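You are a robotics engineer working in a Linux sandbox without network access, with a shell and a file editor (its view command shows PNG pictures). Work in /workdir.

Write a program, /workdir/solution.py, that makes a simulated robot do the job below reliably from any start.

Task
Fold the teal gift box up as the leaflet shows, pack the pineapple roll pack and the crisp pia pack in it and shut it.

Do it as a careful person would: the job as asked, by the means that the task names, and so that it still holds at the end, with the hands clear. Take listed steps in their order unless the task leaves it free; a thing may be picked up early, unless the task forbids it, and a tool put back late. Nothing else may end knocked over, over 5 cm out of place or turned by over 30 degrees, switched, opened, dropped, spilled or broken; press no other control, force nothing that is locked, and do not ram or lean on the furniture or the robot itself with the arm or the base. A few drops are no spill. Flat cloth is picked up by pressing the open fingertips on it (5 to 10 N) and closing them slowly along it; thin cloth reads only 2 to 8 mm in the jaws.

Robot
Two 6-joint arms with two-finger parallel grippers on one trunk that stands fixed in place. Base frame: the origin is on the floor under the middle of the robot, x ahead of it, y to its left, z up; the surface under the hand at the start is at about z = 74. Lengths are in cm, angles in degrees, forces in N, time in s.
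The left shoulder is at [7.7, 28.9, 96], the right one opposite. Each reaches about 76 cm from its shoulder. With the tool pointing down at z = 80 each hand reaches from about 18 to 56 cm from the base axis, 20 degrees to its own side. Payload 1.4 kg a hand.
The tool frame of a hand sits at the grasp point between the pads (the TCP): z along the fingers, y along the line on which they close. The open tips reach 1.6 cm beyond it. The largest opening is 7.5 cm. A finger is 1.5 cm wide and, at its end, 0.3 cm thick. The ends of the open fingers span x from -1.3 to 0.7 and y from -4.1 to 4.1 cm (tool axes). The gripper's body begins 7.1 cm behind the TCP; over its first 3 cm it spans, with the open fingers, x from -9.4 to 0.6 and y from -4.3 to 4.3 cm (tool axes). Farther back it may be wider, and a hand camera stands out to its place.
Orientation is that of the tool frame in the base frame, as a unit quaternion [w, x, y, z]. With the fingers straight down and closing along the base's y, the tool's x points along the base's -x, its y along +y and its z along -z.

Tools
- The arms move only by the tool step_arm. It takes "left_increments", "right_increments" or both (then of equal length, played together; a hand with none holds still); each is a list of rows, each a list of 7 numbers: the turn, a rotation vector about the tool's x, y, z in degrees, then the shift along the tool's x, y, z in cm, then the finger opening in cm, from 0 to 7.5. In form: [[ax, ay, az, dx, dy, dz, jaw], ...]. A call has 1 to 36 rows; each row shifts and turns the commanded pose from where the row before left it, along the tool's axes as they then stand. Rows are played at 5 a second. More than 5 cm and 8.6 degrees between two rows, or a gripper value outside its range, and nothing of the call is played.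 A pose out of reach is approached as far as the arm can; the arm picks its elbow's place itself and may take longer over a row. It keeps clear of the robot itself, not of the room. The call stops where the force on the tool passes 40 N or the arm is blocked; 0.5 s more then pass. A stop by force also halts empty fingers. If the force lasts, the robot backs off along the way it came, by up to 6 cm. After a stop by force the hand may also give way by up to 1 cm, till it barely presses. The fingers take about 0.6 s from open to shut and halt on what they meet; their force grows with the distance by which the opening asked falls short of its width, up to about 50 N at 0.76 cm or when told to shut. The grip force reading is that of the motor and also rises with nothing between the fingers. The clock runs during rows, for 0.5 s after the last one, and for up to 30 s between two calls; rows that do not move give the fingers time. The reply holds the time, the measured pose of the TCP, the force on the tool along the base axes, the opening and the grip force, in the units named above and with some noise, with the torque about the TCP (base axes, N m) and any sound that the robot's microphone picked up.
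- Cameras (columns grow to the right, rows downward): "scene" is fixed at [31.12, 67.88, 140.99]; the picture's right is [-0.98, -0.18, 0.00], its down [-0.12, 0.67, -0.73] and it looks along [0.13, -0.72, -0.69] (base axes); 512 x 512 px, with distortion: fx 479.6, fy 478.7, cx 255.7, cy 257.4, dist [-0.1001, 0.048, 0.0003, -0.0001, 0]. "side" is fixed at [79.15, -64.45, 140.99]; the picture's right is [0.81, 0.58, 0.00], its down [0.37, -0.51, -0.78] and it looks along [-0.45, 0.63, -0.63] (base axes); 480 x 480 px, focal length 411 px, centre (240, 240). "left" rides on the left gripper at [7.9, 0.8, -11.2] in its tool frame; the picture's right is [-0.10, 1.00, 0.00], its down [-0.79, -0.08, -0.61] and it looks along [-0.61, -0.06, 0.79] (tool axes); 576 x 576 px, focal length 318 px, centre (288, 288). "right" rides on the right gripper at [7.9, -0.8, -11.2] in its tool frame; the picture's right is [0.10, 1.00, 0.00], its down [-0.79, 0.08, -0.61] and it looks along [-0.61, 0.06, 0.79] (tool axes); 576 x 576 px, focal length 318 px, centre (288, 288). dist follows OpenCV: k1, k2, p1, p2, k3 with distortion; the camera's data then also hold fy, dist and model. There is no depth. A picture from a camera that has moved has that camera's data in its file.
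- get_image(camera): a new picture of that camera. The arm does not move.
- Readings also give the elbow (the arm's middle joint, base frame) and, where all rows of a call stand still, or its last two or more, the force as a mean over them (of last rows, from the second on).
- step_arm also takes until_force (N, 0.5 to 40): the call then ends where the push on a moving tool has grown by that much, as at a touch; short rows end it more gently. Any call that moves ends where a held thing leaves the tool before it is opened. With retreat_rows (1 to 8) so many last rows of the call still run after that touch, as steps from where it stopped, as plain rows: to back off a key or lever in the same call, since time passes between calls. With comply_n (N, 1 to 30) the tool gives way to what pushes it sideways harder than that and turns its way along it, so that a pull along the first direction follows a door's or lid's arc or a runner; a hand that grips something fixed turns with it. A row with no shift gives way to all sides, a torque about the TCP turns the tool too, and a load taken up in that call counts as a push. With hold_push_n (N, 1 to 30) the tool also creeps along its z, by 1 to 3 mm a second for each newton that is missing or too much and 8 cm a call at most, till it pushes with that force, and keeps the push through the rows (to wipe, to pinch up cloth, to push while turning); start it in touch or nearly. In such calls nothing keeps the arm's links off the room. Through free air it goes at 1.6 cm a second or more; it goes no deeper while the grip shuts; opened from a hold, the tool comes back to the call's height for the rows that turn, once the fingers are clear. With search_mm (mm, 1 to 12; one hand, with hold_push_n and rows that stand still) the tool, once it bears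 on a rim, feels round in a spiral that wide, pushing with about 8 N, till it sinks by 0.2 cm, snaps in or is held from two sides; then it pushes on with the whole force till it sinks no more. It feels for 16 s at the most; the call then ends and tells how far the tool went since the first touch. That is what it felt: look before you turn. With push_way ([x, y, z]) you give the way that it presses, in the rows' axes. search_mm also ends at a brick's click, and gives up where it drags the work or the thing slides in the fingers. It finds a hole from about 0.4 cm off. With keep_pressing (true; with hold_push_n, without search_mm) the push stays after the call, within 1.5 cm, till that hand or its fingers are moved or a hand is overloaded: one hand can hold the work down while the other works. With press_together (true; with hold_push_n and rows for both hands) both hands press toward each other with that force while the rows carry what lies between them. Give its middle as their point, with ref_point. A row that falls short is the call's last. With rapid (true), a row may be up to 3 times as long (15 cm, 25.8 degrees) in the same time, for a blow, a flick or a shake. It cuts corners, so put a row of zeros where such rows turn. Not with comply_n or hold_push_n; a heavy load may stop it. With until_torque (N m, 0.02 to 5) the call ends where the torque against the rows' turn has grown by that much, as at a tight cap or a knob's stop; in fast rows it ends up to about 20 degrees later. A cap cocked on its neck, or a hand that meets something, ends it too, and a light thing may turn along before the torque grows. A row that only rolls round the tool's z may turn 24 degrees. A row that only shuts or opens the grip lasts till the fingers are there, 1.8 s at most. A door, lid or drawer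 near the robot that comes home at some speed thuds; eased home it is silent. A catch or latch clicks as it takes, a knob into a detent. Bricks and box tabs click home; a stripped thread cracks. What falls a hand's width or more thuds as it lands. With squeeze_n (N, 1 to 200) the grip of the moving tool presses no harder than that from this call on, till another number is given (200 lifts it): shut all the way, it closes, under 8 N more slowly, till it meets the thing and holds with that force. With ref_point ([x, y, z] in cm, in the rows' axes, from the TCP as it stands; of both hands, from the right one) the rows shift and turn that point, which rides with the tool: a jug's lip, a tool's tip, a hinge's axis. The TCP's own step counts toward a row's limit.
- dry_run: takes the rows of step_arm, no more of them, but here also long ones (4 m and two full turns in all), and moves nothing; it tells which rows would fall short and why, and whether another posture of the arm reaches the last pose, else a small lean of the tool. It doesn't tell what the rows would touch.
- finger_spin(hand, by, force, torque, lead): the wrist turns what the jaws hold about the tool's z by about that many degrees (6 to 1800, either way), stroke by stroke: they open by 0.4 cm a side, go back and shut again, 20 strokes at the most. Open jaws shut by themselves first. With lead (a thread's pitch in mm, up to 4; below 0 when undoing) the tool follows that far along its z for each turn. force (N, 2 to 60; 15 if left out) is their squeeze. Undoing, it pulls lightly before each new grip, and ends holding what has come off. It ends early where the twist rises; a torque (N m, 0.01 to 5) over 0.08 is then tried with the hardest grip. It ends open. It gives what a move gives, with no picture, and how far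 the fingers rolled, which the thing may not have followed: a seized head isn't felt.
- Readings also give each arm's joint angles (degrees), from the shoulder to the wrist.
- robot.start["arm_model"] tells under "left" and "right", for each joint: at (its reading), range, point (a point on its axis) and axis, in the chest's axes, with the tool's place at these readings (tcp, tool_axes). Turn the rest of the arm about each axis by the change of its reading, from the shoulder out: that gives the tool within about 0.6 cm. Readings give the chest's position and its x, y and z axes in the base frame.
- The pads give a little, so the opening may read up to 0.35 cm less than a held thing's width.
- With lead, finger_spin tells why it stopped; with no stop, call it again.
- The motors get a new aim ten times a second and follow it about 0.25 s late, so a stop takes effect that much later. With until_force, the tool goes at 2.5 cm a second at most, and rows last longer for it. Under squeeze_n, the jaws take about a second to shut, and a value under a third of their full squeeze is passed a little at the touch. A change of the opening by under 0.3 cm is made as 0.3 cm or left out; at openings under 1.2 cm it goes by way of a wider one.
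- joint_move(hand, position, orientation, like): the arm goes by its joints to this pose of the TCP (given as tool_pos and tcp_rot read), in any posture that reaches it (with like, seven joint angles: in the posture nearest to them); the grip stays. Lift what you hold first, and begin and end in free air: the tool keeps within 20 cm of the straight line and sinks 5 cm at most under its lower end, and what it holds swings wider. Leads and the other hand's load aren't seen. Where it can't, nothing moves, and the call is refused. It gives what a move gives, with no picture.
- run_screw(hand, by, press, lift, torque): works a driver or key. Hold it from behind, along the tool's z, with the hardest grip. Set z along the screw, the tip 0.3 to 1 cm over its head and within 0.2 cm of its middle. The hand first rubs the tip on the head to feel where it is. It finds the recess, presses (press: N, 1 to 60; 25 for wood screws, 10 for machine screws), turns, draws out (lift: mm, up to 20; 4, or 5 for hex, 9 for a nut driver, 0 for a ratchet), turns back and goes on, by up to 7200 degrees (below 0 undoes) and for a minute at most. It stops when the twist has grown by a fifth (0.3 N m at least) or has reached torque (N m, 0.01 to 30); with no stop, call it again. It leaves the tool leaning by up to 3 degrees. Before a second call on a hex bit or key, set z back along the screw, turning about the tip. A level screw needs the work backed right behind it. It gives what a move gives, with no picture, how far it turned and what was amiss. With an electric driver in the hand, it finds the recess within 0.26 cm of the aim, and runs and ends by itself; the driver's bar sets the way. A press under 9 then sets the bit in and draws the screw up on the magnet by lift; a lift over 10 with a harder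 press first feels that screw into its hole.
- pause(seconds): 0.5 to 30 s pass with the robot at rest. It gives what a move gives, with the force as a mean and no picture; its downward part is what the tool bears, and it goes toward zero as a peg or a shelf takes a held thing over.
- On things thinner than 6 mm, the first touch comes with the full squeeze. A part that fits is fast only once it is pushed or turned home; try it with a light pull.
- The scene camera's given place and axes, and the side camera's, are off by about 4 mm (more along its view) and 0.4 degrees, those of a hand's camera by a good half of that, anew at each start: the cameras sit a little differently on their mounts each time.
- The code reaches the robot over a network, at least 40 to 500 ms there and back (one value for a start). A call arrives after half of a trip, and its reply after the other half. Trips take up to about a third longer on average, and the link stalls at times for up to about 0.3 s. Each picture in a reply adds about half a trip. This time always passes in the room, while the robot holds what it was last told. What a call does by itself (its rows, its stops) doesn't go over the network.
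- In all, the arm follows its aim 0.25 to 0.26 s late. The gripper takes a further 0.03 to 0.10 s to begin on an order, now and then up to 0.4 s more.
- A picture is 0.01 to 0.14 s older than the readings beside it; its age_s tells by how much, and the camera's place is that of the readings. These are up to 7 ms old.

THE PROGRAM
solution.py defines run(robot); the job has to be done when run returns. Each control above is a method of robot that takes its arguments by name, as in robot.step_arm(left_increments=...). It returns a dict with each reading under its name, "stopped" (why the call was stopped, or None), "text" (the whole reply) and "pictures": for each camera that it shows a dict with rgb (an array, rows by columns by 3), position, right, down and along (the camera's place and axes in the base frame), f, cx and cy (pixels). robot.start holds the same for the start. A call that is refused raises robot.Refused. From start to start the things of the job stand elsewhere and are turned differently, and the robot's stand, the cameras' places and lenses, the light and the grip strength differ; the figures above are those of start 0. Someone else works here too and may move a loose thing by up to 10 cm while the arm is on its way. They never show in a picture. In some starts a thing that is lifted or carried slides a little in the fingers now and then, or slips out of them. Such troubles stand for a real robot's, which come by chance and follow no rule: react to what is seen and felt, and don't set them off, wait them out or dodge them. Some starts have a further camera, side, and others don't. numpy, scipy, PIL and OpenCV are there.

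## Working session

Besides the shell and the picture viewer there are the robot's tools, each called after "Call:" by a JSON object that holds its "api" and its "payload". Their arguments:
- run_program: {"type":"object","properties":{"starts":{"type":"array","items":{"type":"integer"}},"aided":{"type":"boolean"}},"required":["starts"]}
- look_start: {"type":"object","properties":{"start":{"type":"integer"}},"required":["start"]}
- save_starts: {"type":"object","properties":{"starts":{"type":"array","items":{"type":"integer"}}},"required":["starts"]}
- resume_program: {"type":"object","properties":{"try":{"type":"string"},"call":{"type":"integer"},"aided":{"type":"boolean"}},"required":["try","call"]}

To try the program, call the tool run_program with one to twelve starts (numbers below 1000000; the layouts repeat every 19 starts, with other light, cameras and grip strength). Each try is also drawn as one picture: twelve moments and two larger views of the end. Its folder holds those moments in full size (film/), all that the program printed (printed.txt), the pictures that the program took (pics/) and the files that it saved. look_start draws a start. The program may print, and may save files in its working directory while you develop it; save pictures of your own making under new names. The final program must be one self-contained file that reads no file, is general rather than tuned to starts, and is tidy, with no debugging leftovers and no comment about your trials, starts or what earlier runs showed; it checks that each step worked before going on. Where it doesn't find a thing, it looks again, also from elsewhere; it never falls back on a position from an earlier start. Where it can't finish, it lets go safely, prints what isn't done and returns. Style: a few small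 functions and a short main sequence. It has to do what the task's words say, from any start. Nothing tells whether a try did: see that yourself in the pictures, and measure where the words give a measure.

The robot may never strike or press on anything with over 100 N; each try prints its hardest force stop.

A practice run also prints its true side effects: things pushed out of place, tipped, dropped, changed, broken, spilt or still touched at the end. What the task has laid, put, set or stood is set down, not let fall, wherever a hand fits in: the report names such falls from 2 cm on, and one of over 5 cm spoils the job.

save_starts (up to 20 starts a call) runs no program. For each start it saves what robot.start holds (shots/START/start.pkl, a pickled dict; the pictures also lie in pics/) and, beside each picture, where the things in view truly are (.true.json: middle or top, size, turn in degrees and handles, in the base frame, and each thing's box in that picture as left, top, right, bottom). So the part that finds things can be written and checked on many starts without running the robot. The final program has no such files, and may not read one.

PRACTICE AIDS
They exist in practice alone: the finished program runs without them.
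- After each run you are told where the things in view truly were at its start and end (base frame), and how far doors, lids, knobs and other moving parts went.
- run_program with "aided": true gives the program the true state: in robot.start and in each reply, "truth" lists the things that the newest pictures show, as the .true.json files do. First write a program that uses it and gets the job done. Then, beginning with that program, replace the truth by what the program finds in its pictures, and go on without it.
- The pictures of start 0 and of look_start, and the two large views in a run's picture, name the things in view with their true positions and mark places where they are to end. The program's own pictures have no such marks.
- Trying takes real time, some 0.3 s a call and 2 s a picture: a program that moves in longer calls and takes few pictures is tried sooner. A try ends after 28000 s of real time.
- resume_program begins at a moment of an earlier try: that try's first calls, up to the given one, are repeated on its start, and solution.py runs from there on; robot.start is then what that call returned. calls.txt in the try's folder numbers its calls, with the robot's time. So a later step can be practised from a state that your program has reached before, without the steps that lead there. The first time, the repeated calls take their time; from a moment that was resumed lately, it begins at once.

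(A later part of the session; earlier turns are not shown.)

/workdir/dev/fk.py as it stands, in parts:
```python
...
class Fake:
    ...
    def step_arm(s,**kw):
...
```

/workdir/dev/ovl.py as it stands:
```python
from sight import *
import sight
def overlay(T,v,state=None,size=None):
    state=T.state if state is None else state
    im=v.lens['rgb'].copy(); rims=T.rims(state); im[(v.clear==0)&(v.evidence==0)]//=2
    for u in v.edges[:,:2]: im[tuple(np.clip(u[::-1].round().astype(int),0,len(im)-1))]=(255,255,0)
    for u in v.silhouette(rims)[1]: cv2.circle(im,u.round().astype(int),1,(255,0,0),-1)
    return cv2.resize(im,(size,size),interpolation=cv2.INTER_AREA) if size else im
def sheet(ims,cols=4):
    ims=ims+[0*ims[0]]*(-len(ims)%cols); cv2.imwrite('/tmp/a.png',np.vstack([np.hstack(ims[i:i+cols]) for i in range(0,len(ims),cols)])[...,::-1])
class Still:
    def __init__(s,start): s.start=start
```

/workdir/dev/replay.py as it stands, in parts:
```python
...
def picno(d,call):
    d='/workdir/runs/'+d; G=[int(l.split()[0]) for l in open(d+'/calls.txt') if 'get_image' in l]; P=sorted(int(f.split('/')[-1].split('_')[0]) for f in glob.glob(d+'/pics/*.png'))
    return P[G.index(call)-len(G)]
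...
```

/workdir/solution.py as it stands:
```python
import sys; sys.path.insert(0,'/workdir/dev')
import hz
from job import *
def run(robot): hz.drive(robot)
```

```bash
cd /workdir; ls dev; ls runs | sed 's/_start.*//' | uniq -c | awk '{printf "%s×%s ",$2,$1}' | cut -c500-
```

```text
__pycache__
base0.py
build.py
cal0.pkl
core.py
core_087.py
earway.py
ed.py
exp.py
fake.py
fk.py
geo.py
h.py
harness
hz.py
job.py
job_088.py
job_105.py
job_120.py
job_123.py
job_126.py
job_134.py
k1.py
k2.py
k3.py
k4.py
k5.py
k6.py
kin.py
kin0.py
kj.py
kload.py
latch.py
lc
ld
lg
ll
merged_108.py
merged_126.py
model.py
mot.py
ovl.py
pics.py
py
rect.py
replay.py
see.py
sh.py
show.py
sight.py
sight_134.py
steps.py
steps_085.py
stub.py
t1.py
t2.py
t3.py
t4.py
t5.py
t6.py
t7.py
t8.py
vis0.py
85×1 086×3 087×3 088×4 089×1 090×3 091×3 092×1 093×3 094×1 095×4 096×1 097×1 098×1 099×1 100×1 101×1 102×1 103×1 104×1 105×5 106×1 107×1 108×2 109×1 110×1 111×6 112×8 113×1 114×1 115×1 116×1 117×1 118×1 119×1 120×1 121×1 122×1 123×8 124×1 125×1 126×8 127×6 128×1 129×1 130×1 131×1 132×1 133×1 134×10 135×12 
```

```bash
cd /workdir; for d in runs/134_* runs/135_*; do echo -n "${d#runs/} Y:"; grep " L at" $d/log.txt | grep "grip_gently:138\|park:178\|park:179\|put_pack:5\(0[0-9]\|1[0-9]\|2[0-7]\)" | grep -v "w 7\.\|w 6\." | grep -o "gently\|w [0-9.]*/[0-9]*" | sed 's/w //; s/gently/|/' | uniq | tr '\n' ' '; echo; done | cut -c1-200; for d in runs/134_* runs/135_*; do echo -n "${d#runs/} R:"; grep " R at" $d/log.txt | grep "grip_gently:140\|park:178\|park:179\|put_pack:5\(0[0-9]\|1[0-9]\|2[0-7]\)" | grep -v "w 7\.\|w 6\." | grep -o "gently\|w [0-9.]*/[0-9]*" | sed 's/w //; s/gently/|/' | uniq | tr '\n' ' '; echo; done | cut -c1-160
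```

```text
134_start36 Y:| 4.69/3 4.69/2 | 4.76/2 4.72/2 4.76/2 4.72/2 
134_start37 Y:| 4.88/1 | 4.92/1 4.92/2 4.92/1 4.92/2 4.92/1 
134_start38 Y:| 4.69/1 4.69/2 | 4.73/2 4.73/1 4.73/2 4.73/1 
134_start39 Y:| 4.69/1 4.69/2 4.70/2 | 4.70/2 4.70/1 4.70/2 4.70/1 4.70/2 
134_start40 Y:| 4.83/1 | 4.72/2 4.70/1 4.70/2 4.70/1 4.70/2 
134_start41 Y:| 4.75/2 4.76/3 
134_start42 Y:| 4.75/2 | 4.78/2 
134_start43 Y:| 4.66/2 | 4.67/2 
134_start44 Y:| 4.50/3 4.47/3 4.50/3 | 4.47/4 4.47/3 
134_start45 Y:| 4.70/3 | 4.88/1 4.88/2 4.88/1 4.92/2 4.92/1 
135_start46 Y:| 4.76/2 | 4.80/2 4.80/1 4.80/2 4.80/1 4.80/2 
135_start47 Y:| 4.92/1 4.92/0 4.93/1 | 5.00/1 | 5.00/2 1.81/0 0.00/0 | 4.32/7 3.90/6 3.90/5 3.92/5 3.92/6 
135_start48 Y:| 4.64/2 | 4.71/2 4.71/1 4.71/2 4.71/1 4.71/2 
135_start49 Y:| 4.74/2 4.74/1 | 4.53/2 4.53/3 4.53/2 4.53/3 
135_start50 Y:| 4.66/2 | 4.66/2 4.54/3 4.54/4 4.54/3 
135_start51 Y:| 4.68/3 4.68/2 4.68/4 | 4.63/3 4.63/2 4.63/3 
135_start52 Y:| 4.74/2 | 4.65/2 4.68/4 
135_start53 Y:| 4.93/0 | 4.97/2 5.00/4 4.93/2 | 4.72/2 4.72/3 
135_start54 Y:| 4.67/2 | 4.69/2 4.69/3 4.69/2 4.71/2 
135_start55 Y:| 4.83/1 4.33/4 4.09/6 | 4.23/4 4.23/3 
135_start56 Y:
135_start60 Y:| 4.91/1 4.97/2 4.91/2 | 4.72/2 4.75/3 
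134_start36 R:| 5.14/3 5.14/2 | 5.14/3 5.14/2 5.14/3 5.14/2 5.14/3 
134_start37 R:| 5.25/6 5.18/3 5.22/4 | 5.14/2 5.14/3 
134_start38 R:| 5.15/2 | 5.15/2 5.15/1 5.15/2 5.15/3 
134_start39 R:| 5.15/2 5.15/3 5.15/2 | 5.14/3 5.12/2 5.12/3 5.12/2 5.12/3 
134_start40 R:| 5.14/2 5.14/3 5.14/2 | 5.10/4 5.10/3 5.10/4 5.10/3 5.12/3 
134_start41 R:| 5.15/2 5.13/2 
134_start42 R:| 5.15/2 5.15/3 5.15/2 | 5.15/5 5.15/4 5.15/5 5.15/4 5.15/5 5.15/4 
134_start43 R:| 5.14/3 5.15/3 | 5.14/3 5.14/2 
134_start44 R:| 5.15/2 | 5.12/2 5.12/3 5.12/2 
134_start45 R:| 5.14/3 | 5.14/4 5.14/3 5.14/4 5.14/3 
135_start46 R:| 5.16/2 | 5.12/4 5.12/3 5.12/4 
135_start47 R:| 5.15/3 5.16/3 | 5.15/2 5.15/3 
135_start48 R:| 5.15/4 5.15/3 5.15/2 | 5.15/2 5.15/3 5.15/2 
135_start49 R:| 5.15/3 5.15/2 5.15/3 | 5.13/3 5.13/2 5.13/3 
135_start50 R:| 5.15/3 5.15/2 | 5.15/3 5.15/2 5.15/3 
135_start51 R:| 5.15/2 5.15/3 | 5.15/2 5.15/3 5.15/2 
135_start52 R:| 5.15/2 5.15/3 | 5.05/8 5.05/7 5.05/8 
135_start53 R:| 5.14/3 | 5.14/2 5.14/3 5.14/2 5.14/3 
135_start54 R:| 5.15/3 | 5.13/2 
135_start55 R:| 5.14/2 5.14/1 5.14/2 | 5.12/3 
135_start56 R:| 5.12/0 | 4.96/0 | 5.16/0 | 5.00/0 | 5.12/0 | 4.96/0 | 5.12/2 5.08/0 | 5.16/3 5.12/0 | 5.12/1 5.10/0 5.08/0 | 5.12/2 5.08/0 
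135_start60 R:| 5.15/2 5.13/2 | 5.13/2 
```

```bash
cd /workdir; ls runs/135_start56/film | head -20; dev/py - <<'E'
import sys; sys.path.insert(0,'/workdir/dev')
import replay,cv2,numpy as np,glob
d='135_start56'; ims=[]
for c in 42,91,106:
    n=replay.picno(d,c); ims.append(cv2.resize(cv2.imread(glob.glob(f'/workdir/runs/{d}/pics/{n:03d}_*.png')[0]),(480,480)))
cv2.imwrite('/tmp/a.png',np.hstack(ims))
E
sed -n '41,46p' runs/135_start56/calls.txt | cut -c1-250
```

```text
00_0s.png
01_15s.png
02_39s.png
03_50s.png
04_62s.png
05_80s.png
06_97s.png
07_111s.png
08_127s.png
09_145s.png
10_177s.png
11_191s.png
41 49.6 s step_arm
42 49.8 s get_image
43 51.6 s step_arm
44 52.7 s step_arm
45 54.0 s step_arm
46 55.6 s step_arm
```

View /tmp/a.png

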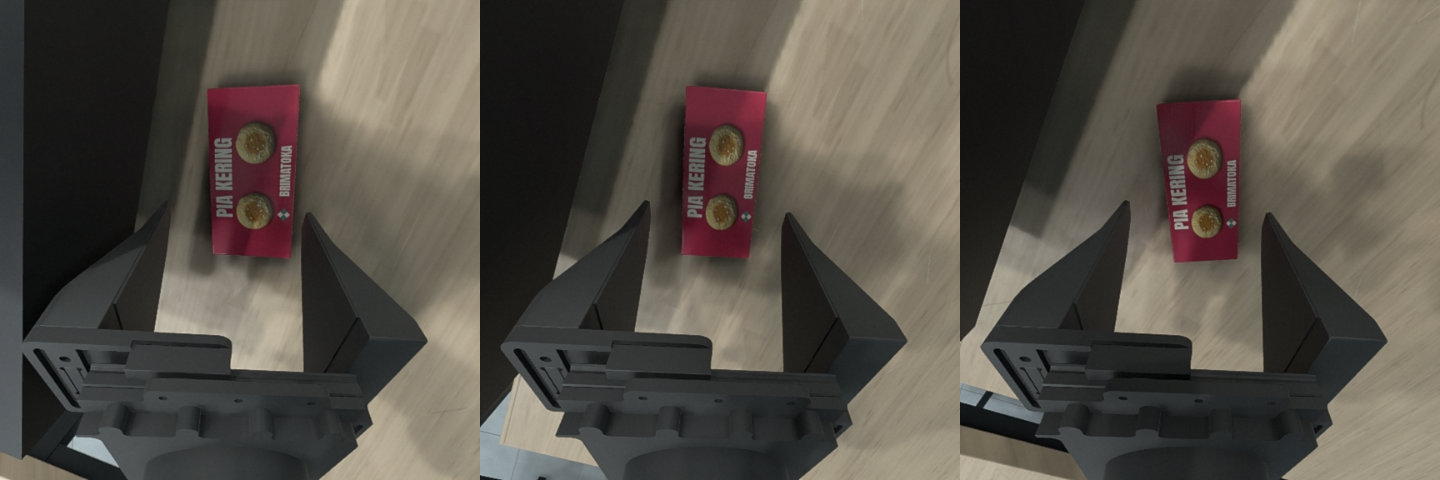

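View /workdir/runs/135_start56/film.png

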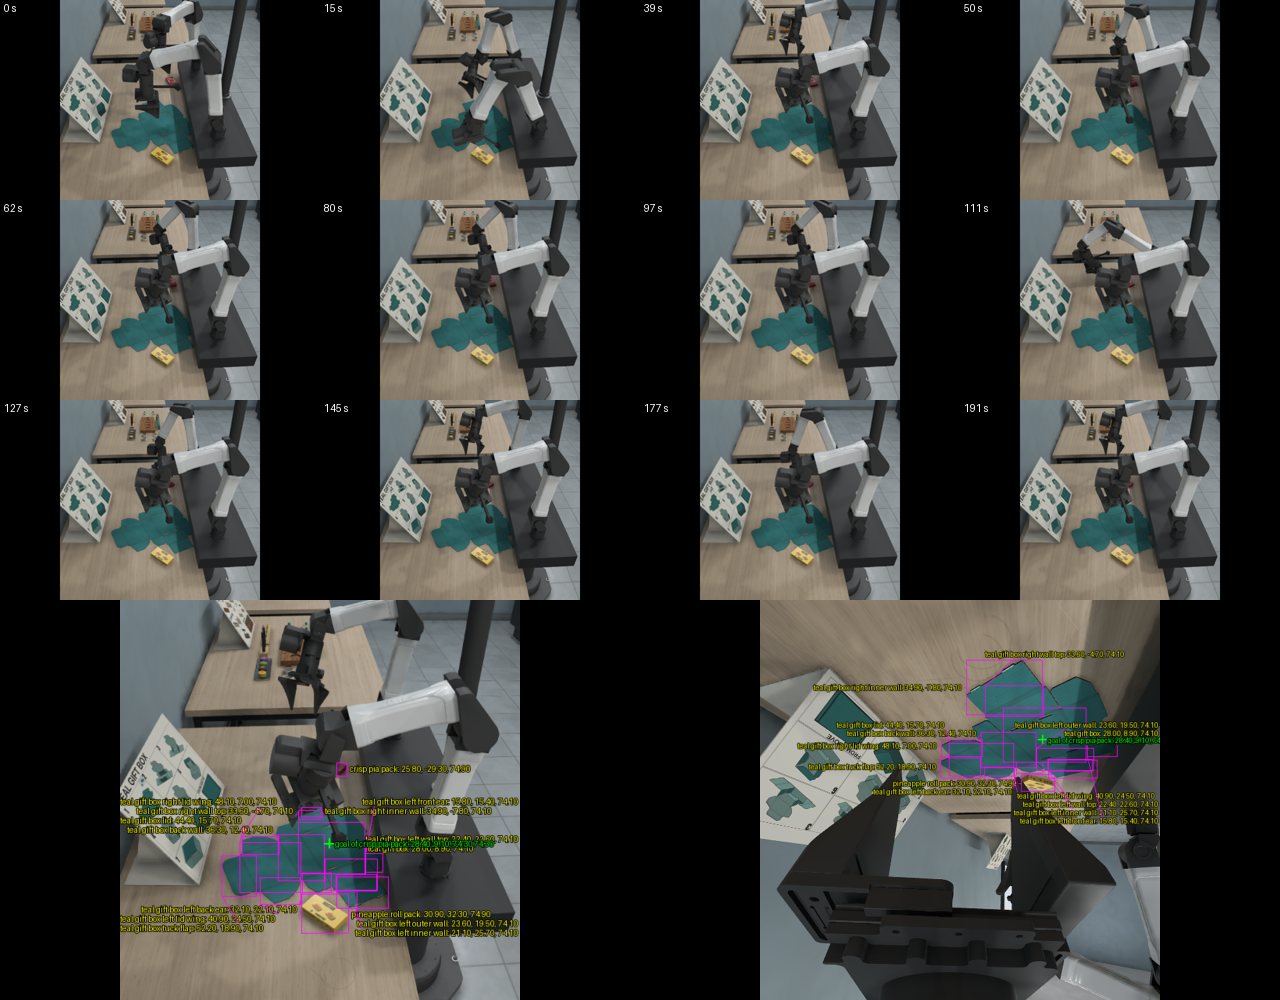

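```bash
cd /workdir; ls -lt dev/*.py | head -12; cat dev/exp.py | tail -70; for r in 128 129 130 131 132; do echo "== $r"; cat runs/${r}_*/printed.txt | cut -c1-260 | head -14; done
```

```text
-rw-r--r-- 1 agent agent  4754 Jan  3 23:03 dev/fk.py
-rw-r--r-- 1 agent agent   958 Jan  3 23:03 dev/build.py
-rw-r--r-- 1 agent agent 32239 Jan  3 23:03 dev/job.py
-rw-r--r-- 1 agent agent 20167 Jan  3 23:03 dev/sight.py
-rw-r--r-- 1 agent agent 19728 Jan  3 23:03 dev/sight_134.py
-rw-r--r-- 1 agent agent 31898 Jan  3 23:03 dev/job_134.py
-rw-r--r-- 1 agent agent 31765 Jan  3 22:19 dev/job_126.py
-rw-r--r-- 1 agent agent 66763 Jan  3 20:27 dev/merged_126.py
-rw-r--r-- 1 agent agent 12909 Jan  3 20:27 dev/core.py
-rw-r--r-- 1 agent agent 31627 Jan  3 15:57 dev/job_123.py
-rw-r--r-- 1 agent agent 30549 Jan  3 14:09 dev/job_120.py
-rw-r--r-- 1 agent agent   647 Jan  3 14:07 dev/latch.py
            if t['name']=='teal gift box': s.B=mk(rz(t['yaw']+90),[*t['centre'][:2],74]); s.box=t
    def state(s,tag='',pr=False):
        a={}; bx=None
        for t in s.truth or []:
            n=t['name'][14:]
            if n in SHORT: a[SHORT[n]]=t['now']
            if t['name']=='teal gift box': bx=(t['centre'],t['yaw']+90,t['tilt'])
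        s.ang=a
        line=f"{s.r['clock']} {tag} {bx} "+' '.join(f'{k}={a[k]:.0f}' for k in SHORT.values() if k in a and abs(a[k])>.6)
        s.note('#',line)
        if pr: print(line)
    def snap(s,*cams):
        for c in cams or ('scene','side'):
            p=s.look(c); s.npic+=1; cv2.imwrite(f'snap{s.npic:02d}_{c}.png',p['rgb'][...,::-1]); pickle.dump((p,s.B,{h:(H.true(),pose(s.r,h),H.jaw) for h,H in s.H.items()}),open(f'snap{s.npic:02d}_{c}.pkl','wb'))
    def tip(s,p,R,off=0):
        return s.B@mk(R,np.array(p,float)-R@[0,off,1.6])
    def where(s,h,off=0): return app(np.linalg.inv(s.B)@s.H[h].true(),np.array([0,off,1.6]))
    def push(s,h,F,path=None,step=1.5,turn=4,jaw=None):
        H=s.H[h]; c=s.plan(H,path or [H.want],jaw,step,turn); return s.play({h:s.load(H,c,F)})
    def load(s,H,c,F):
        out=[]
        for q,j in c:
            T,ax,pt=H.arm.chain(q); tau=np.cross(ax,(app(T,np.array([0,0,1.6]))-pt)/100)@(s.B[:3,:3]@F); out.append((q+np.degrees(tau/KP),j))
        return out
def pry(b,h,E,d,az,L,pitch=20,top=35,sq=4,sq2=8,turn=5,F=16,l0=1.7,gap=.7,snap=False):
    H=b.H[h]; d=np.array([*d,0.]); s=np.sign((rz(az)@[0,1,0])@d); A=np.array([*E,0.])+d*(gap-7.5)
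    def T(z,lift,w=7.5):
        R=ori(az,pitch,s*lift); return b.B@mk(R,A+[0,0,z]-R@[.6,-s*w/2,1.6])
    def push(path,jaw,step=.5,turn=2,**k): b.play({h:b.load(H,b.plan(H,path,jaw,step,turn),[0,0,-F])},**k)
    b.go(**{h:[T(6,-l0),T(1.5,-l0)]},jaw=7.5,squeeze_n=200); b.go(**{h:[T(.3,-l0)]},step=.5); push([T(.1,-l0)],7.5)
    dz=b.where(h,-s*3.75)[2]-b.where(h,s*3.75)[2]
    push([T(.1,1.5,7.5-gap)],0,turn=.5,squeeze_n=sq); w=b.r[h+'_width']
    push([T(.1,top,7.3-gap)],0,turn=turn,squeeze_n=sq2)
    print(h,E,'dz %.2f'%dz,'w',w,b.r[h+'_width'],b.r[h+'_gripper_force'],end=' '); b.state('',1)
    if snap: b.snap('side')
    b.go(**{h:[T(.3,top,7.3-gap)]},jaw=7.5,squeeze_n=200); b.go(**{h:[T(2,top),T(8,top/2)]}); b.state('  out',1)
class Flap:
    """hinge through o, flat outward direction d"""
    def __init__(s,b,h,o,d,L,az,pitch=20,w=3.):
        s.b,s.h,s.L,s.az,s.pitch,s.w=b,h,L,az,pitch,w; s.o=np.array([*o,0.]); s.d=np.array([*d,0.]); s.s=np.sign((rz(az)@[0,1,0])@s.d); s.z0=0
    def T(s,p,lean):
        R=ori(s.az,s.pitch,-s.s*lean); return s.b.B@mk(R,p+[0,0,s.z0]-R@[.6,s.s*(s.w/2+.15),1.6])
    def flat(s,r,z,lean): return s.T(s.o+s.d*r+[0,0,z],lean)
    def arc(s,a,r,lean):
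        a=np.radians(a); return s.T(s.o+s.d*(r*np.cos(a)+.15*np.sin(a))+[0,0,.15+r*np.sin(a)-.15*np.cos(a)],lean)
    def at(s):
        p=app(np.linalg.inv(s.b.B)@s.b.H[s.h].true(),np.array([.6,s.s*(s.w/2+.15),1.6]))-s.o; return np.array([p@s.d,p[2]-s.z0])
    def go(s,path,**k): return s.b.go(**{s.h:path},jaw=s.w,**k)
    def stick(s,top=45,lean=15,over=2.2):
        b=s.b; L=s.L
        s.go([s.flat(L+.8,4,lean),s.flat(L+.8,.8,lean)]); s.go([s.flat(L+.8,-.65,lean)],step=.4); s.z0+=s.at()[1]; print('z0 %.2f'%s.z0,end=' ')
        s.go([s.flat(L-over,-.55,lean),s.flat(L-over,.7,lean)],step=.4); print(s.at(),b.r[s.h+'_contact_force'],end=' ')
        s.go([s.arc(a,L-over+.2,lean) for a in np.linspace(20,top+12,5)],step=.5); print(s.at(),end=' '); b.state('stick',1)
        s.go([s.arc(top,L+1.2,lean)])
def hold(b,h,p,R,F=20,jaw=7.5):
    T=lambda z:b.B@mk(R,np.array([*p,z])-R@[.6,0,1.6])
    b.go(**{h:[T(6),T(1.2)]},jaw=jaw); b.go(**{h:[T(.3)]},step=.5); b.push(h,[0,0,-F],[T(.1)])
def pry2(b,h,E,d,az,name,pitch=15,tops=(6,10,14,18,22,26,30,35),sq=4,sq2=5,turn=4,F=25,l0=1.5,gap=.7):
    H=b.H[h]; d=np.array([*d,0.]); s=np.sign((rz(az)@[0,1,0])@d); A=np.array([*E,0.])+d*(gap-7.5)
    def T(z,lift,w=7.5):
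        R=ori(az,pitch,s*lift); return b.B@mk(R,A+[0,0,z]-R@[.6,-s*w/2,1.3])
    def push(path,jaw,step=.5,turn=2,**k): b.play({h:b.load(H,b.plan(H,path,jaw,step,turn),[0,0,-F])},**k)
    def tips():
        w=b.r[h+'_width']; P=app(np.linalg.inv(b.B)@H.true(),np.array([[.6,-s*w/2,1.3],[.6,s*w/2,1.3]]))-[*E,0]; return 'A %.2f/%.2f B %.2f/%.2f w %.2f'%(P[0]@d,P[0,2],P[1]@d,P[1,2],w)
    b.go(**{h:[T(6,-l0),T(1.5,-l0)]},jaw=7.5,squeeze_n=200); b.go(**{h:[T(.5,-l0)]},step=.5); push([T(.3,-l0)],7.5); print(h,name,tips(),b.r[h+'_contact_force'])
    push([T(.3,1.5,7.5-gap)],0,turn=.5,squeeze_n=sq); print('  ',tips())
    for top in tops:
        push([T(.3,top,7.4-gap)],0,turn=turn,squeeze_n=sq2); b.state(); print('  ',top,tips(),b.r[h+'_gripper_force'],[b.ang.get(n) for n in name.split()])
        if b.r[h+'_width']<5: break
    b.go(**{h:[T(.5,top,7.3-gap)]},jaw=7.5,squeeze_n=200); b.go(**{h:[T(2,top),T(8,top/2)]}); b.state('  out',1)
== 128
== 129
4.58![2.2]>4.56/2.5 4.63![1.6]/2.1 3.89![1.8]F7>4.73/0.2 4.75[1.7]/0.3 4.75/0.3 4.66[1.8]/0.4 4.66[1.8]/0.6 4.58/0.8 4.61[1.7]/0.8 4.70[1.6]/0.3 4.63[1.8]>4.61/0.9 4.73[1.7]/0.4 4.73[1.7]/0.4 4.56/0.9 4.78/0.5 4.68[1.7]/0.7 4.68[1.7]/0.5 4.70/0.2 4.70[1.8]/0.6
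== 130

 trick 4.9: 11 1 11 11 2 9[2.0] -1 13[2.1] 2 2 12 1 9 2 13[2.1] 2 2 2 9[2.1] 2 1 1 1 11 11 2 12 2 11 11 1 2 4 2 0 1 11 11 2 4 [0.9 0.7 0.8 0.8]
 trick 4.8: 1 2 9 -3 2 10 -14[2.1] 6[2.0]F8 2 14 -3 19[2.2] 12 10 2 2 9 11 3 2 0 -1 1 16 14 10[2.1] 0 0 1 11 2 9 3 0 12 2 11 1 -1 0 [2.1 0.7 0.7 0.7]
 trick 4.7: 2 0 7[2.1] 2 12[2.0] -0 10 7 2 0 7[2.0] 3 12 0 11 9 14 0 12 15 12 2 17 12 16 9 14 -0 12[2.1] 14 2 14 9 0 17 9 16 0 14 0 [0.7 0.6 0.5 0.6]
 old 4.9: -1 -1 -1 -1 -1 -1 -1 -1 -1 -1 -1 -1 -1 -1 -1 -1 -1 -1 -1 -1 -1 -1 -1 -1 -1 -1 -1 -1 -1 -1 -1 -1 -1 -1 -1 -1 -1 -1 -1 -1 [0.1 0.1 0.  0.1]
== 131

 old 4.9 5.8: -11! 1 -1 1 2 4 2 4 1 1 1 2 -10 2 4! 1 1 -13 4 0[1.7] 2 1 1 -1 -1 1 -1 2 1 16[2.0] 1 -13 [1.  0.8 0.4 0.5]
 old 4.9 6.9: 1 12[2.1] 1 1 2 2 2 1 1 0 -11 -11 1 1 -1 1 1 2 2 2 2 1 0 0 -1 1 2 2 11[2.0] 12[2.0] 1 1 [0.6 0.6 0.5 0.4]
 old 4.9 5.3: 2 2 2 2 0 2 -1 2 2 -1 2 0 2 0 1 1 2 2 0 3 0 2 2 -1 2 -1 2 0 -1 2 0 2 [0.6 0.7 0.8 0.8]
 sq 4 5.8: 39 54 58 73 75 32 56 51 56 51 54 56 61 46 51 56 58 30 32 75 39 56 58 73 39 54 13F5 56 44 56 61 73 [2.2 1.8 1.6 2.2]
 old 4.8 5.8: 2 2 -1 0 2 0 2! -1 2 2 2 0 2! 0 1 -10 2 0 0 -12 3 2 -13 2 2 3[1.6] 0 2 2 -1 1 -1 [0.6 1.  0.8 0.9]
== 132

 old 4.8 5.3: 0[1.8] 0 2 0 0 3 0 0 2 0 2 2 0 2 2 2 2 0 15[2.2] 0 1 0 0 2 -0 -0 0 10[2.1] 2 2 0 0 [0.6 0.6 0.5 0.2]
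 old 4.8 5.3: 2 0 2 12 0 0 3 2 2 0 2 1 1 3 2 0 2 0 3 0 0 -1 2 0 2 -0 2 0 2 2 0 2 [0.3 0.6 0.5 0.6]
 old 4.7 5.3: -0 0 0 3 1 3 1 2 0 2 0 3 1 3 2 0 3 -7 3 1 3 2 0 3 0 0 0 1 -12 3 2 -9[1.6] [0.8 0.6 0.6 0.7]
 old 4.8 5.8: 2 0 2 2 -0 2 0 2 2 16[2.1] 11[2.1] 0 0 0 2 0 2 2 -0 2 0 2 14 -0 -0 2 -1 2 2 2[1.7] 16[2.0] 2 [0.4 0.5 0.4 0.2]
```

```bash
cd /workdir; ls runs/130_start6 | head -20; ls /tmp/*.py | head -30; for r in 128 130 133; do echo == $r; head -c 1500 runs/${r}_start6/log.txt; done; cat runs/133_start6/printed.txt | cut -c1-400; cat dev/stub.py
```

```text
calls.txt
film
film.png
printed.txt
solution.py
/tmp/a.py
/tmp/c.py
/tmp/d.py
/tmp/e.py
/tmp/f.py
/tmp/g.py
/tmp/g1.py
/tmp/g2.py
/tmp/k.py
/tmp/l.py
/tmp/m.py
/tmp/m2.py
/tmp/m3.py
/tmp/ov.py
/tmp/r.py
/tmp/s.py
/tmp/scan.py
/tmp/t.py
/tmp/t2.py
== 128
== 130
== 133

 1: 92 94 78 90 73 61 73 94 97 46F4 97 97 63 68 73 94 97 63 66 97 70 92 94 97 97 99 109>73 66 34F5F4 78 99 39 [5.17 5.2  5.21 5.21]
 1: 73 94 68 58 73 75 54 94 97 70 66 97 63 66 70 75 97 106>56 97 97 63 94 68 73 34F4F4 68 63 78 63 94 68 63 [5.26 5.25 5.23 5.24]
 1.3: 61 49 80 66 61 73 68 92 66 51 58 63 75 70 94>44F4 97>46 90 56 70 66 68 92 68 63 66 70 75 68 46 46 61 51 [5.22 5.26 5.19 5.21]
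import sys; sys.path.insert(0,'/workdir/dev')
import hz
def run(robot): hz.drive(robot)head: cannot open 'runs/128_start6/log.txt' for reading: No such file or directory
head: cannot open 'runs/130_start6/log.txt' for reading: No such file or directory
head: cannot open 'runs/133_start6/log.txt' for reading: No such file or directory
```

```bash
cd /workdir; cat runs/130_start6/solution.py; echo ------; cat runs/133_start6/solution.py; head -3 runs/133_start6/calls.txt; echo -----; cat runs/128_start6/solution.py; grep -n "gently" runs/127_start6/log.txt | cut -c1-150 | head -20
```

```text
import numpy as np
def run(robot):
    S=dict(t=0,sg=1)
    def g(js,move=0):
        rows=[]
        for j in js: S['sg']*=-1; rows.append([0,0,0,.1*move*S['sg'],0,0,j])
        r=robot.step_arm(left_increments=rows,squeeze_n=200); dt=r['clock']-S['t']; S['t']=r['clock']; S['w']=r['left_width']; S['f']=r['left_gripper_force']
        return ('!' if r['stopped'] else '')+(f'[{dt:.1f}]' if dt>1.7 else '')+(f"F{r['left_gripper_force']:.0f}" if r['left_gripper_force']>3.5 else '')
    for name,aim in ('trick',4.9),('trick',4.8),('trick',4.7),('old',4.9):
        print('\n',name,aim,end=': '); F=[]
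        for k in range(40):
            g(2*[5.8+k%7*.03]); to=S['w']-round(S['w']-aim,1)
            a=g([to+.038]+3*[to+.12],1) if name=='trick' else g(2*[to+.038]); F.append(S['f'])
            print(f"{100*(S['w']-to):.0f}{a}",end=' ')
        print(np.reshape(F,(4,10)).mean(1).round(1),end='')
------
import numpy as np
def run(robot):
    S=dict(t=0,sg=1)
    def g(js,s=200,dz=None):
        r=robot.step_arm(left_increments=[[0,0,0,0,0,0 if dz is None else dz[i],j] for i,j in enumerate(js)],squeeze_n=s); dt=r['clock']-S['t']; S['t']=r['clock']; S['w']=r['left_width']; S['f']=r['left_gripper_force']
        return ('!' if r['stopped'] else '')+(f"F{r['left_gripper_force']:.0f}" if r['left_gripper_force']>3.5 else '')
    for sq in 1,1,1.3:
        print('\n',sq,end=': '); F=[]
        for k in range(32):
            g(2*[5.8+k%7*.04])
            a=g(4*[0],sq); w=S['w']; F.append(w+S['f']/3.5)
            b=g(8*[0],sq,[-.1,.1]*4); F.append(S['w']+S['f']/3.5)
            print(f"{100*(w-4):.0f}{a}"+(f">{100*(S['w']-4):.0f}" if abs(S['w']-w)>.04 else '')+b,end=' ')
        print(np.median(np.reshape(F,(4,-1)),1).round(2),end='')
1 3.8 s step_arm
2 4.0 s get_image
3 4.4 s get_image
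-----
import numpy as np,pickle
def run(robot):
    D=[]; t=[0]; sg=[1]
    def g(js,move,s=200):
        rows=[]
        for j in js: sg[0]*=-1; rows.append([0,0,0,0,0,.15*move*sg[0],j])
        r=robot.step_arm(left_increments=rows,right_increments=rows,squeeze_n=s); dt=r['clock']-t[0]; t[0]=r['clock']
        return [dt,r['left_width'],r['right_width'],r['left_gripper_force'],r['right_gripper_force']]
    def p():
        r=robot.pause(seconds=.5); t[0]=r['clock']; return [r['left_width'],r['right_width']]
    for k in range(40):
        for name,js,move,s in ('move1',[4.848],1,200),('only1',[4.848],0,200),('move3',3*[4.848],1,200),('sq3',[4.848],1,3),('ramp',list(np.linspace(5.7,4.848,9)),1,200):
            a=g(3*[5.8],0); b=g(js,move,s); D.append((name,a,b,p()))
    pickle.dump(D,open('D.pkl','wb'))
25:  45 58.0 take_pack>grip_gently:133 R at [ 11.7 -24.9   0.4] err [-0.2  0.2 -0.1] w 5.81/0 F [-6. -1.  0.] gap 0.6
26:  46 59.2 take_pack>grip_gently:134 R at [ 11.7 -24.9   0.4] err [-0.2  0.2 -0.1] w 5.14/2 F [-4. -1.  0.] gap 0.6
38:  64 83.6 take_pack>grip_gently:133 L at [ 8.1 26.5  0.5] err [0. 0. 0.] w 5.81/0 F [1. 1. 2.] gap 1.0
39:  65 85.1 take_pack>grip_gently:134 L at [ 8.1 26.5  0.5] err [0.  0.1 0. ] w 4.80/2 F [0. 1. 3.] gap 1.0
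55:  92 114.8 take_pack>grip_gently:133 L at [-0.8 48.5  0.5] err [-0.1  0.  -0. ] w 5.81/0 F [ 0. -1.  2.] gap 0.6
56:  93 116.7 take_pack>grip_gently:134 L at [-0.7 48.5  0.4] err [-0.  -0.  -0.1] w 4.68/1 F [0. 1. 2.] gap 0.6
69:  121 161.3 take_pack>grip_gently:133 L at [-0.  48.3  0.4] err [-0.1  0.  -0.1] w 5.81/0 F [ 0. -0.  1.] gap 0.5
70:  122 163.0 take_pack>grip_gently:134 L at [ 0.  48.2  0.4] err [-0.1 -0.  -0.1] w 4.73/1 F [ 1. -0.  1.] gap 0.5
71:! #122 take_pack>grip_gently:134 stopped in row 2 (left hand): the held thing left the tool; the commanded pose is now the measured one []
72:  123 163.9 take_pack>grip_gently:134 R at [ -8.7 -23.2  18. ] err [-0.1 -0.1  0. ] w 7.49/0 F [-3.  1. -2.] gap 0.3
86:  152 210.0 take_pack>grip_gently:133 L at [ 0.  48.1  0.4] err [-0.1  0.  -0.1] w 5.81/0 F [0. 0. 2.] gap 0.6
87:  153 211.3 take_pack>grip_gently:134 L at [ 0.1 48.1  0.4] err [-0.   0.  -0.1] w 4.73/2 F [ 0. -1.  3.] gap 0.6
102:  183 258.5 take_pack>grip_gently:133 L at [ 0.2 48.1  0.7] err [0.2 0.1 0.2] w 5.81/0 F [ 0. -0. -3.] gap 1.1
103:  184 260.4 take_pack>grip_gently:134 L at [ 0.3 48.1  0.8] err [0.3 0.1 0.3] w 4.20/22 F [-0.  1. -0.] gap 0.9
116:  212 305.8 take_pack>grip_gently:133 L at [ 1.  45.7  0.4] err [-0.1 -0.  -0.1] w 5.78/0 F [0. 0. 2.] gap 0.5
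117:  213 307.0 take_pack>grip_gently:134 L at [ 1.1 45.7  0.4] err [-0.1 -0.  -0.1] w 4.68/0 F [-0.  1.  1.] gap 0.5
118:  214 308.4 take_pack>grip_gently:133 L at [ 1.1 45.7  0.4] err [-0.1 -0.  -0.1] w 5.78/0 F [-0. -0.  2.] gap 0.5
119:  215 309.5 take_pack>grip_gently:134 L at [ 1.1 45.7  0.4] err [-0.1 -0.1 -0.1] w 4.61/1 F [-0.  0.  2.] gap 0.5
132:  240 352.6 take_pack>grip_gently:133 L at [ 0.9 39.8  0.6] err [0.2 0.  0.1] w 5.78/0 F [ 0. -2. -2.] gap 1.2
133:  241 354.0 take_pack>grip_gently:134 L at [ 0.9 39.8  0.6] err [0.2 0.  0.1] w 4.68/0 F [ 0. -1. -2.] gap 1.2
```

```bash
cd /workdir
cat runs/129_start6/solution.py; cat > solution.py <<'E'
import numpy as np
def run(robot):
    S=dict(t=0)
    def g(js,s=200):
        r=robot.step_arm(left_increments=[[0,0,0,0,0,0,j] for j in js],squeeze_n=s); dt=r['clock']-S['t']; S['t']=r['clock']; S['w']=r['left_width']; S['r']=r
        return dt
    for first in 6.5,3.5:
        print('\nfrom',first,end=': ')
        for d in -.44,-.36,-.33,-.27,-.24,-.21,-.18,-.16,-.14,-.12,-.09,-.07,-.04,.04,.07,.09,.12,.14,.16,.18,.21,.24,.27,.33,.36:
            g([first]); g(2*[5]); w=S['w']; dt=g(2*[w+d]); a=S['w']; g(3*[w+d])
            print(f"{d*100:.0f}:{100*(a-w):.0f}"+(f"[{dt:.1f}]" if dt>1.35 else '')+(f">{100*(S['w']-w):.0f}" if abs(S['w']-a)>.03 else ''),end=' ')
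    print(S['r']['text'][:600])
E
```

```text
import numpy as np
def run(robot):
    t=[0]
    def g(j,n=2,s=200):
        r=robot.step_arm(left_increments=n*[[0,0,0,0,0,0,j]],squeeze_n=s); dt=r['clock']-t[0]; t[0]=r['clock']
        return f"{r['left_width']:.2f}{'!' if r['stopped'] else ''}"+(f'[{dt:.1f}]' if dt>1.6 else '')+(f"F{r['left_gripper_force']:.0f}" if r['left_gripper_force']>3.5 else '')
    def hold():
        R=[robot.pause(seconds=.5) for i in range(3)]; return f"{R[-1]['left_width']:.2f}",np.mean([r['left_gripper_force'] for r in R])
    for k in range(60):
        g(5.8+k%7*.03); a=g(4.75,s=2.5); w,f=hold(); print(a+('' if a.startswith(w) else '>'+w)+f'/{f:.1f}',end=' ')
```

Call:
{"api": "run_program", "payload": {"starts": [6], "aided": true}}

```text
start 6: the program ran to its end; ended at 250 s after 200 calls; force stops 0; side effects: none; picture: runs/136_start6/film.png
truly, at the start (base frame, cm): teal gift box middle [41.7, -7.7, 74.1], turned -83.0 degrees; pineapple roll pack middle [47.8, 19.1, 74.9], turned 153.0 degrees; teal gift box inside top [42.1, -7.7, 74.3], turned -83.0 degrees; crisp pia pack middle [57.2, -32.4, 74.9], turned -55.0 degrees; teal gift box left front ear middle [31.7, 1.8, 74.1], turned to -0.0 degrees (shut 90.0, open 0.0); teal gift box left wall top middle [40.0, 7.0, 74.1], turned to 0.0 degrees (shut 90.0, open 0.0); teal gift box left inner wall middle [39.6, 10.3, 74.1], turned to 0.0 degrees (shut 90.0, open 0.0); teal gift box left outer wall middle [40.4, 3.6, 74.1], turned to -0.0 degrees (shut 90.0, open 0.0); teal gift box front wall middle [32.9, -8.8, 74.1], turned to 0.0 degrees (shut 90.0, open 0.0); teal gift box left back ear middle [49.2, 3.9, 74.1], turned to 0.0 degrees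 (shut 90.0, open 0.0); teal gift box right front ear middle [34.2, -19.3, 74.1], turned to -0.0 degrees (shut 90.0, open 0.0); teal gift box back wall middle [50.6, -6.6, 74.1], turned to -0.0 degrees (shut 90.0, open 0.0); teal gift box right outer wall middle [43.1, -19.0, 74.1], turned to -0.0 degrees (shut 90.0, open 0.0); teal gift box left lid wing middle [58.3, 3.8, 74.1], turned to 0.0 degrees (shut 90.0, open 0.0); teal gift box right wall top middle [43.5, -22.4, 74.1], turned to 0.0 degrees (shut 90.0, open 0.0); teal gift box right back ear middle [51.8, -17.2, 74.1], turned to 0.0 degrees (shut 90.0, open 0.0)
truly, at the end (base frame, cm): teal gift box middle [41.7, -7.7, 74.1], turned -83.0 degrees; pineapple roll pack middle [47.8, 19.1, 74.9], turned 153.0 degrees; teal gift box inside top [42.1, -7.7, 74.3], turned -83.0 degrees; crisp pia pack middle [57.2, -32.4, 74.9], turned -55.0 degrees; teal gift box left front ear middle [31.7, 1.8, 74.1], turned to -0.0 degrees (shut 90.0, open 0.0); teal gift box left wall top middle [40.0, 7.0, 74.1], turned to 0.0 degrees (shut 90.0, open 0.0); teal gift box left inner wall middle [39.6, 10.3, 74.1], turned to 0.0 degrees (shut 90.0, open 0.0); teal gift box left outer wall middle [40.4, 3.6, 74.1], turned to -0.0 degrees (shut 90.0, open 0.0); teal gift box front wall middle [32.9, -8.8, 74.1], turned to 0.0 degrees (shut 90.0, open 0.0); teal gift box left back ear middle [49.2, 3.9, 74.1], turned to 0.0 degrees (shut 90.0, open 0.0); teal gift box right front ear middle [34.2, -19.3, 74.1], turned to -0.0 degrees (shut 90.0, open 0.0); teal gift box back wall middle [50.6, -6.6, 74.1], turned to -0.0 degrees (shut 90.0, open 0.0); teal gift box right outer wall middle [43.1, -19.0, 74.1], turned to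 -0.0 degrees (shut 90.0, open 0.0); teal gift box left lid wing middle [58.3, 3.8, 74.1], turned to 0.0 degrees (shut 90.0, open 0.0); teal gift box right wall top middle [43.5, -22.4, 74.1], turned to 0.0 degrees (shut 90.0, open 0.0); teal gift box right back ear middle [51.8, -17.2, 74.1], turned to 0.0 degrees (shut 90.0, open 0.0)
truly, parts that move: teal gift box left front ear turns from 90 (shut) to 0 (open) degrees: -0 at the start, -0 to -0 on the way, -0 at the end; teal gift box left wall top turns from 90 (shut) to 0 (open) degrees: 0 at the start, 0 to 0 on the way, 0 at the end; teal gift box left inner wall turns from 90 (shut) to 0 (open) degrees: 0 at the start, 0 to 0 on the way, 0 at the end; teal gift box left outer wall turns from 90 (shut) to 0 (open) degrees: -0 at the start, -0 to -0 on the way, -0 at the end; teal gift box front wall turns from 90 (shut) to 0 (open) degrees: 0 at the start, 0 to 0 on the way, 0 at the end; teal gift box left back ear turns from 90 (shut) to 0 (open) degrees: 0 at the start, 0 to 0 on the way, 0 at the end; teal gift box right front ear turns from 90 (shut) to 0 (open) degrees: -0 at the start, -0 to -0 on the way, -0 at the end; teal gift box back wall turns from 90 (shut) to 0 (open) degrees: -0 at the start, -0 to -0 on the way, -0 at the end

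from 6.5: -44:-38 -36:-38 -33:-29 -27:-29 -24:-29 -21:-29 -18:-29 -16:0 -14:0 -12:0 -9:0 -7:0 -4:0 4:0 7:0 9:0 12:0 14:0 16:0 18:0 21:31 24:31 27:31 33:31 36:31 
from 3.5: -44:-38[1.4] -36:-38 -33:-29 -27:-29 -24:-29 -21:-29 -18:-29 -16:0 -14:0 -12:0 -9:0 -7:0 -4:0 4:0 7:0 9:0 12:0 14:0 16:0 18:0 21:31 24:31 27:31 33:31 36:31 clock: 249.4
left_tool_pos: [27.0, 4.28, 95.1]
left_tcp_rot: [0.002, 0.003, 1.0, -0.003]
left_contact_force: [0.0, -0.3, 0.2]
left_mean force: [0.05, 0.08, -0.04]
left_wrist_torque: [0.01, -0.01, -0.02]
left_width: 5.3
left_gripper_force: 0.2
left_joint angles: [45.4, 19.6, 0.0, 88.1, 71.9, 90.0, 45.1]
left_elbow: [13.61, 22.31, 120.9]
right_tool_pos: [28.77, -56.25, 95.17]
right_tcp_rot: [0.001, 0.006, 1.0, -0.004]
right_contact_force: [-0.2, -0.1, 0.2]
right_mean force: [-0.05, 0.13, -0.1]
right_wrist_torque: [0.03, 0.0, 0.02]
right_width: 7.49
right_gripper_force: 0.0
right_joint angles: [-
```

```bash
cd /workdir
cat > solution.py <<'E'
import numpy as np
def run(robot):
    S=dict(t=0)
    def g(js):
        r=robot.step_arm(left_increments=[[0,0,0,0,0,0,j] for j in js],squeeze_n=200); dt=r['clock']-S['t']; S['t']=r['clock']; S['w']=r['left_width']; S['f']=r['left_gripper_force']
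        return ('!' if r['stopped'] else '')+(f'[{dt:.1f}]' if dt>1.95 else '')+(f"F{r['left_gripper_force']:.0f}" if r['left_gripper_force']>3.5 else '')
    F=[];G=[]
    for k in range(80):
        g(2*[6+k%7*.03]); g(2*[5.3]); w0=S['w']
        a=g(2*[w0-.22]); w1=S['w']; F.append(S['f'])
        b=g(2*[w1-.22]); G.append(S['f'])
        print(f"{100*(w1-5):.0f}{a},{100*(S['w']-4):.0f}{b}",end=' ')
    print(np.reshape(F,(8,10)).mean(1).round(1),np.reshape(G,(8,10)).mean(1).round(1))
E
```

```text
(no output)
```

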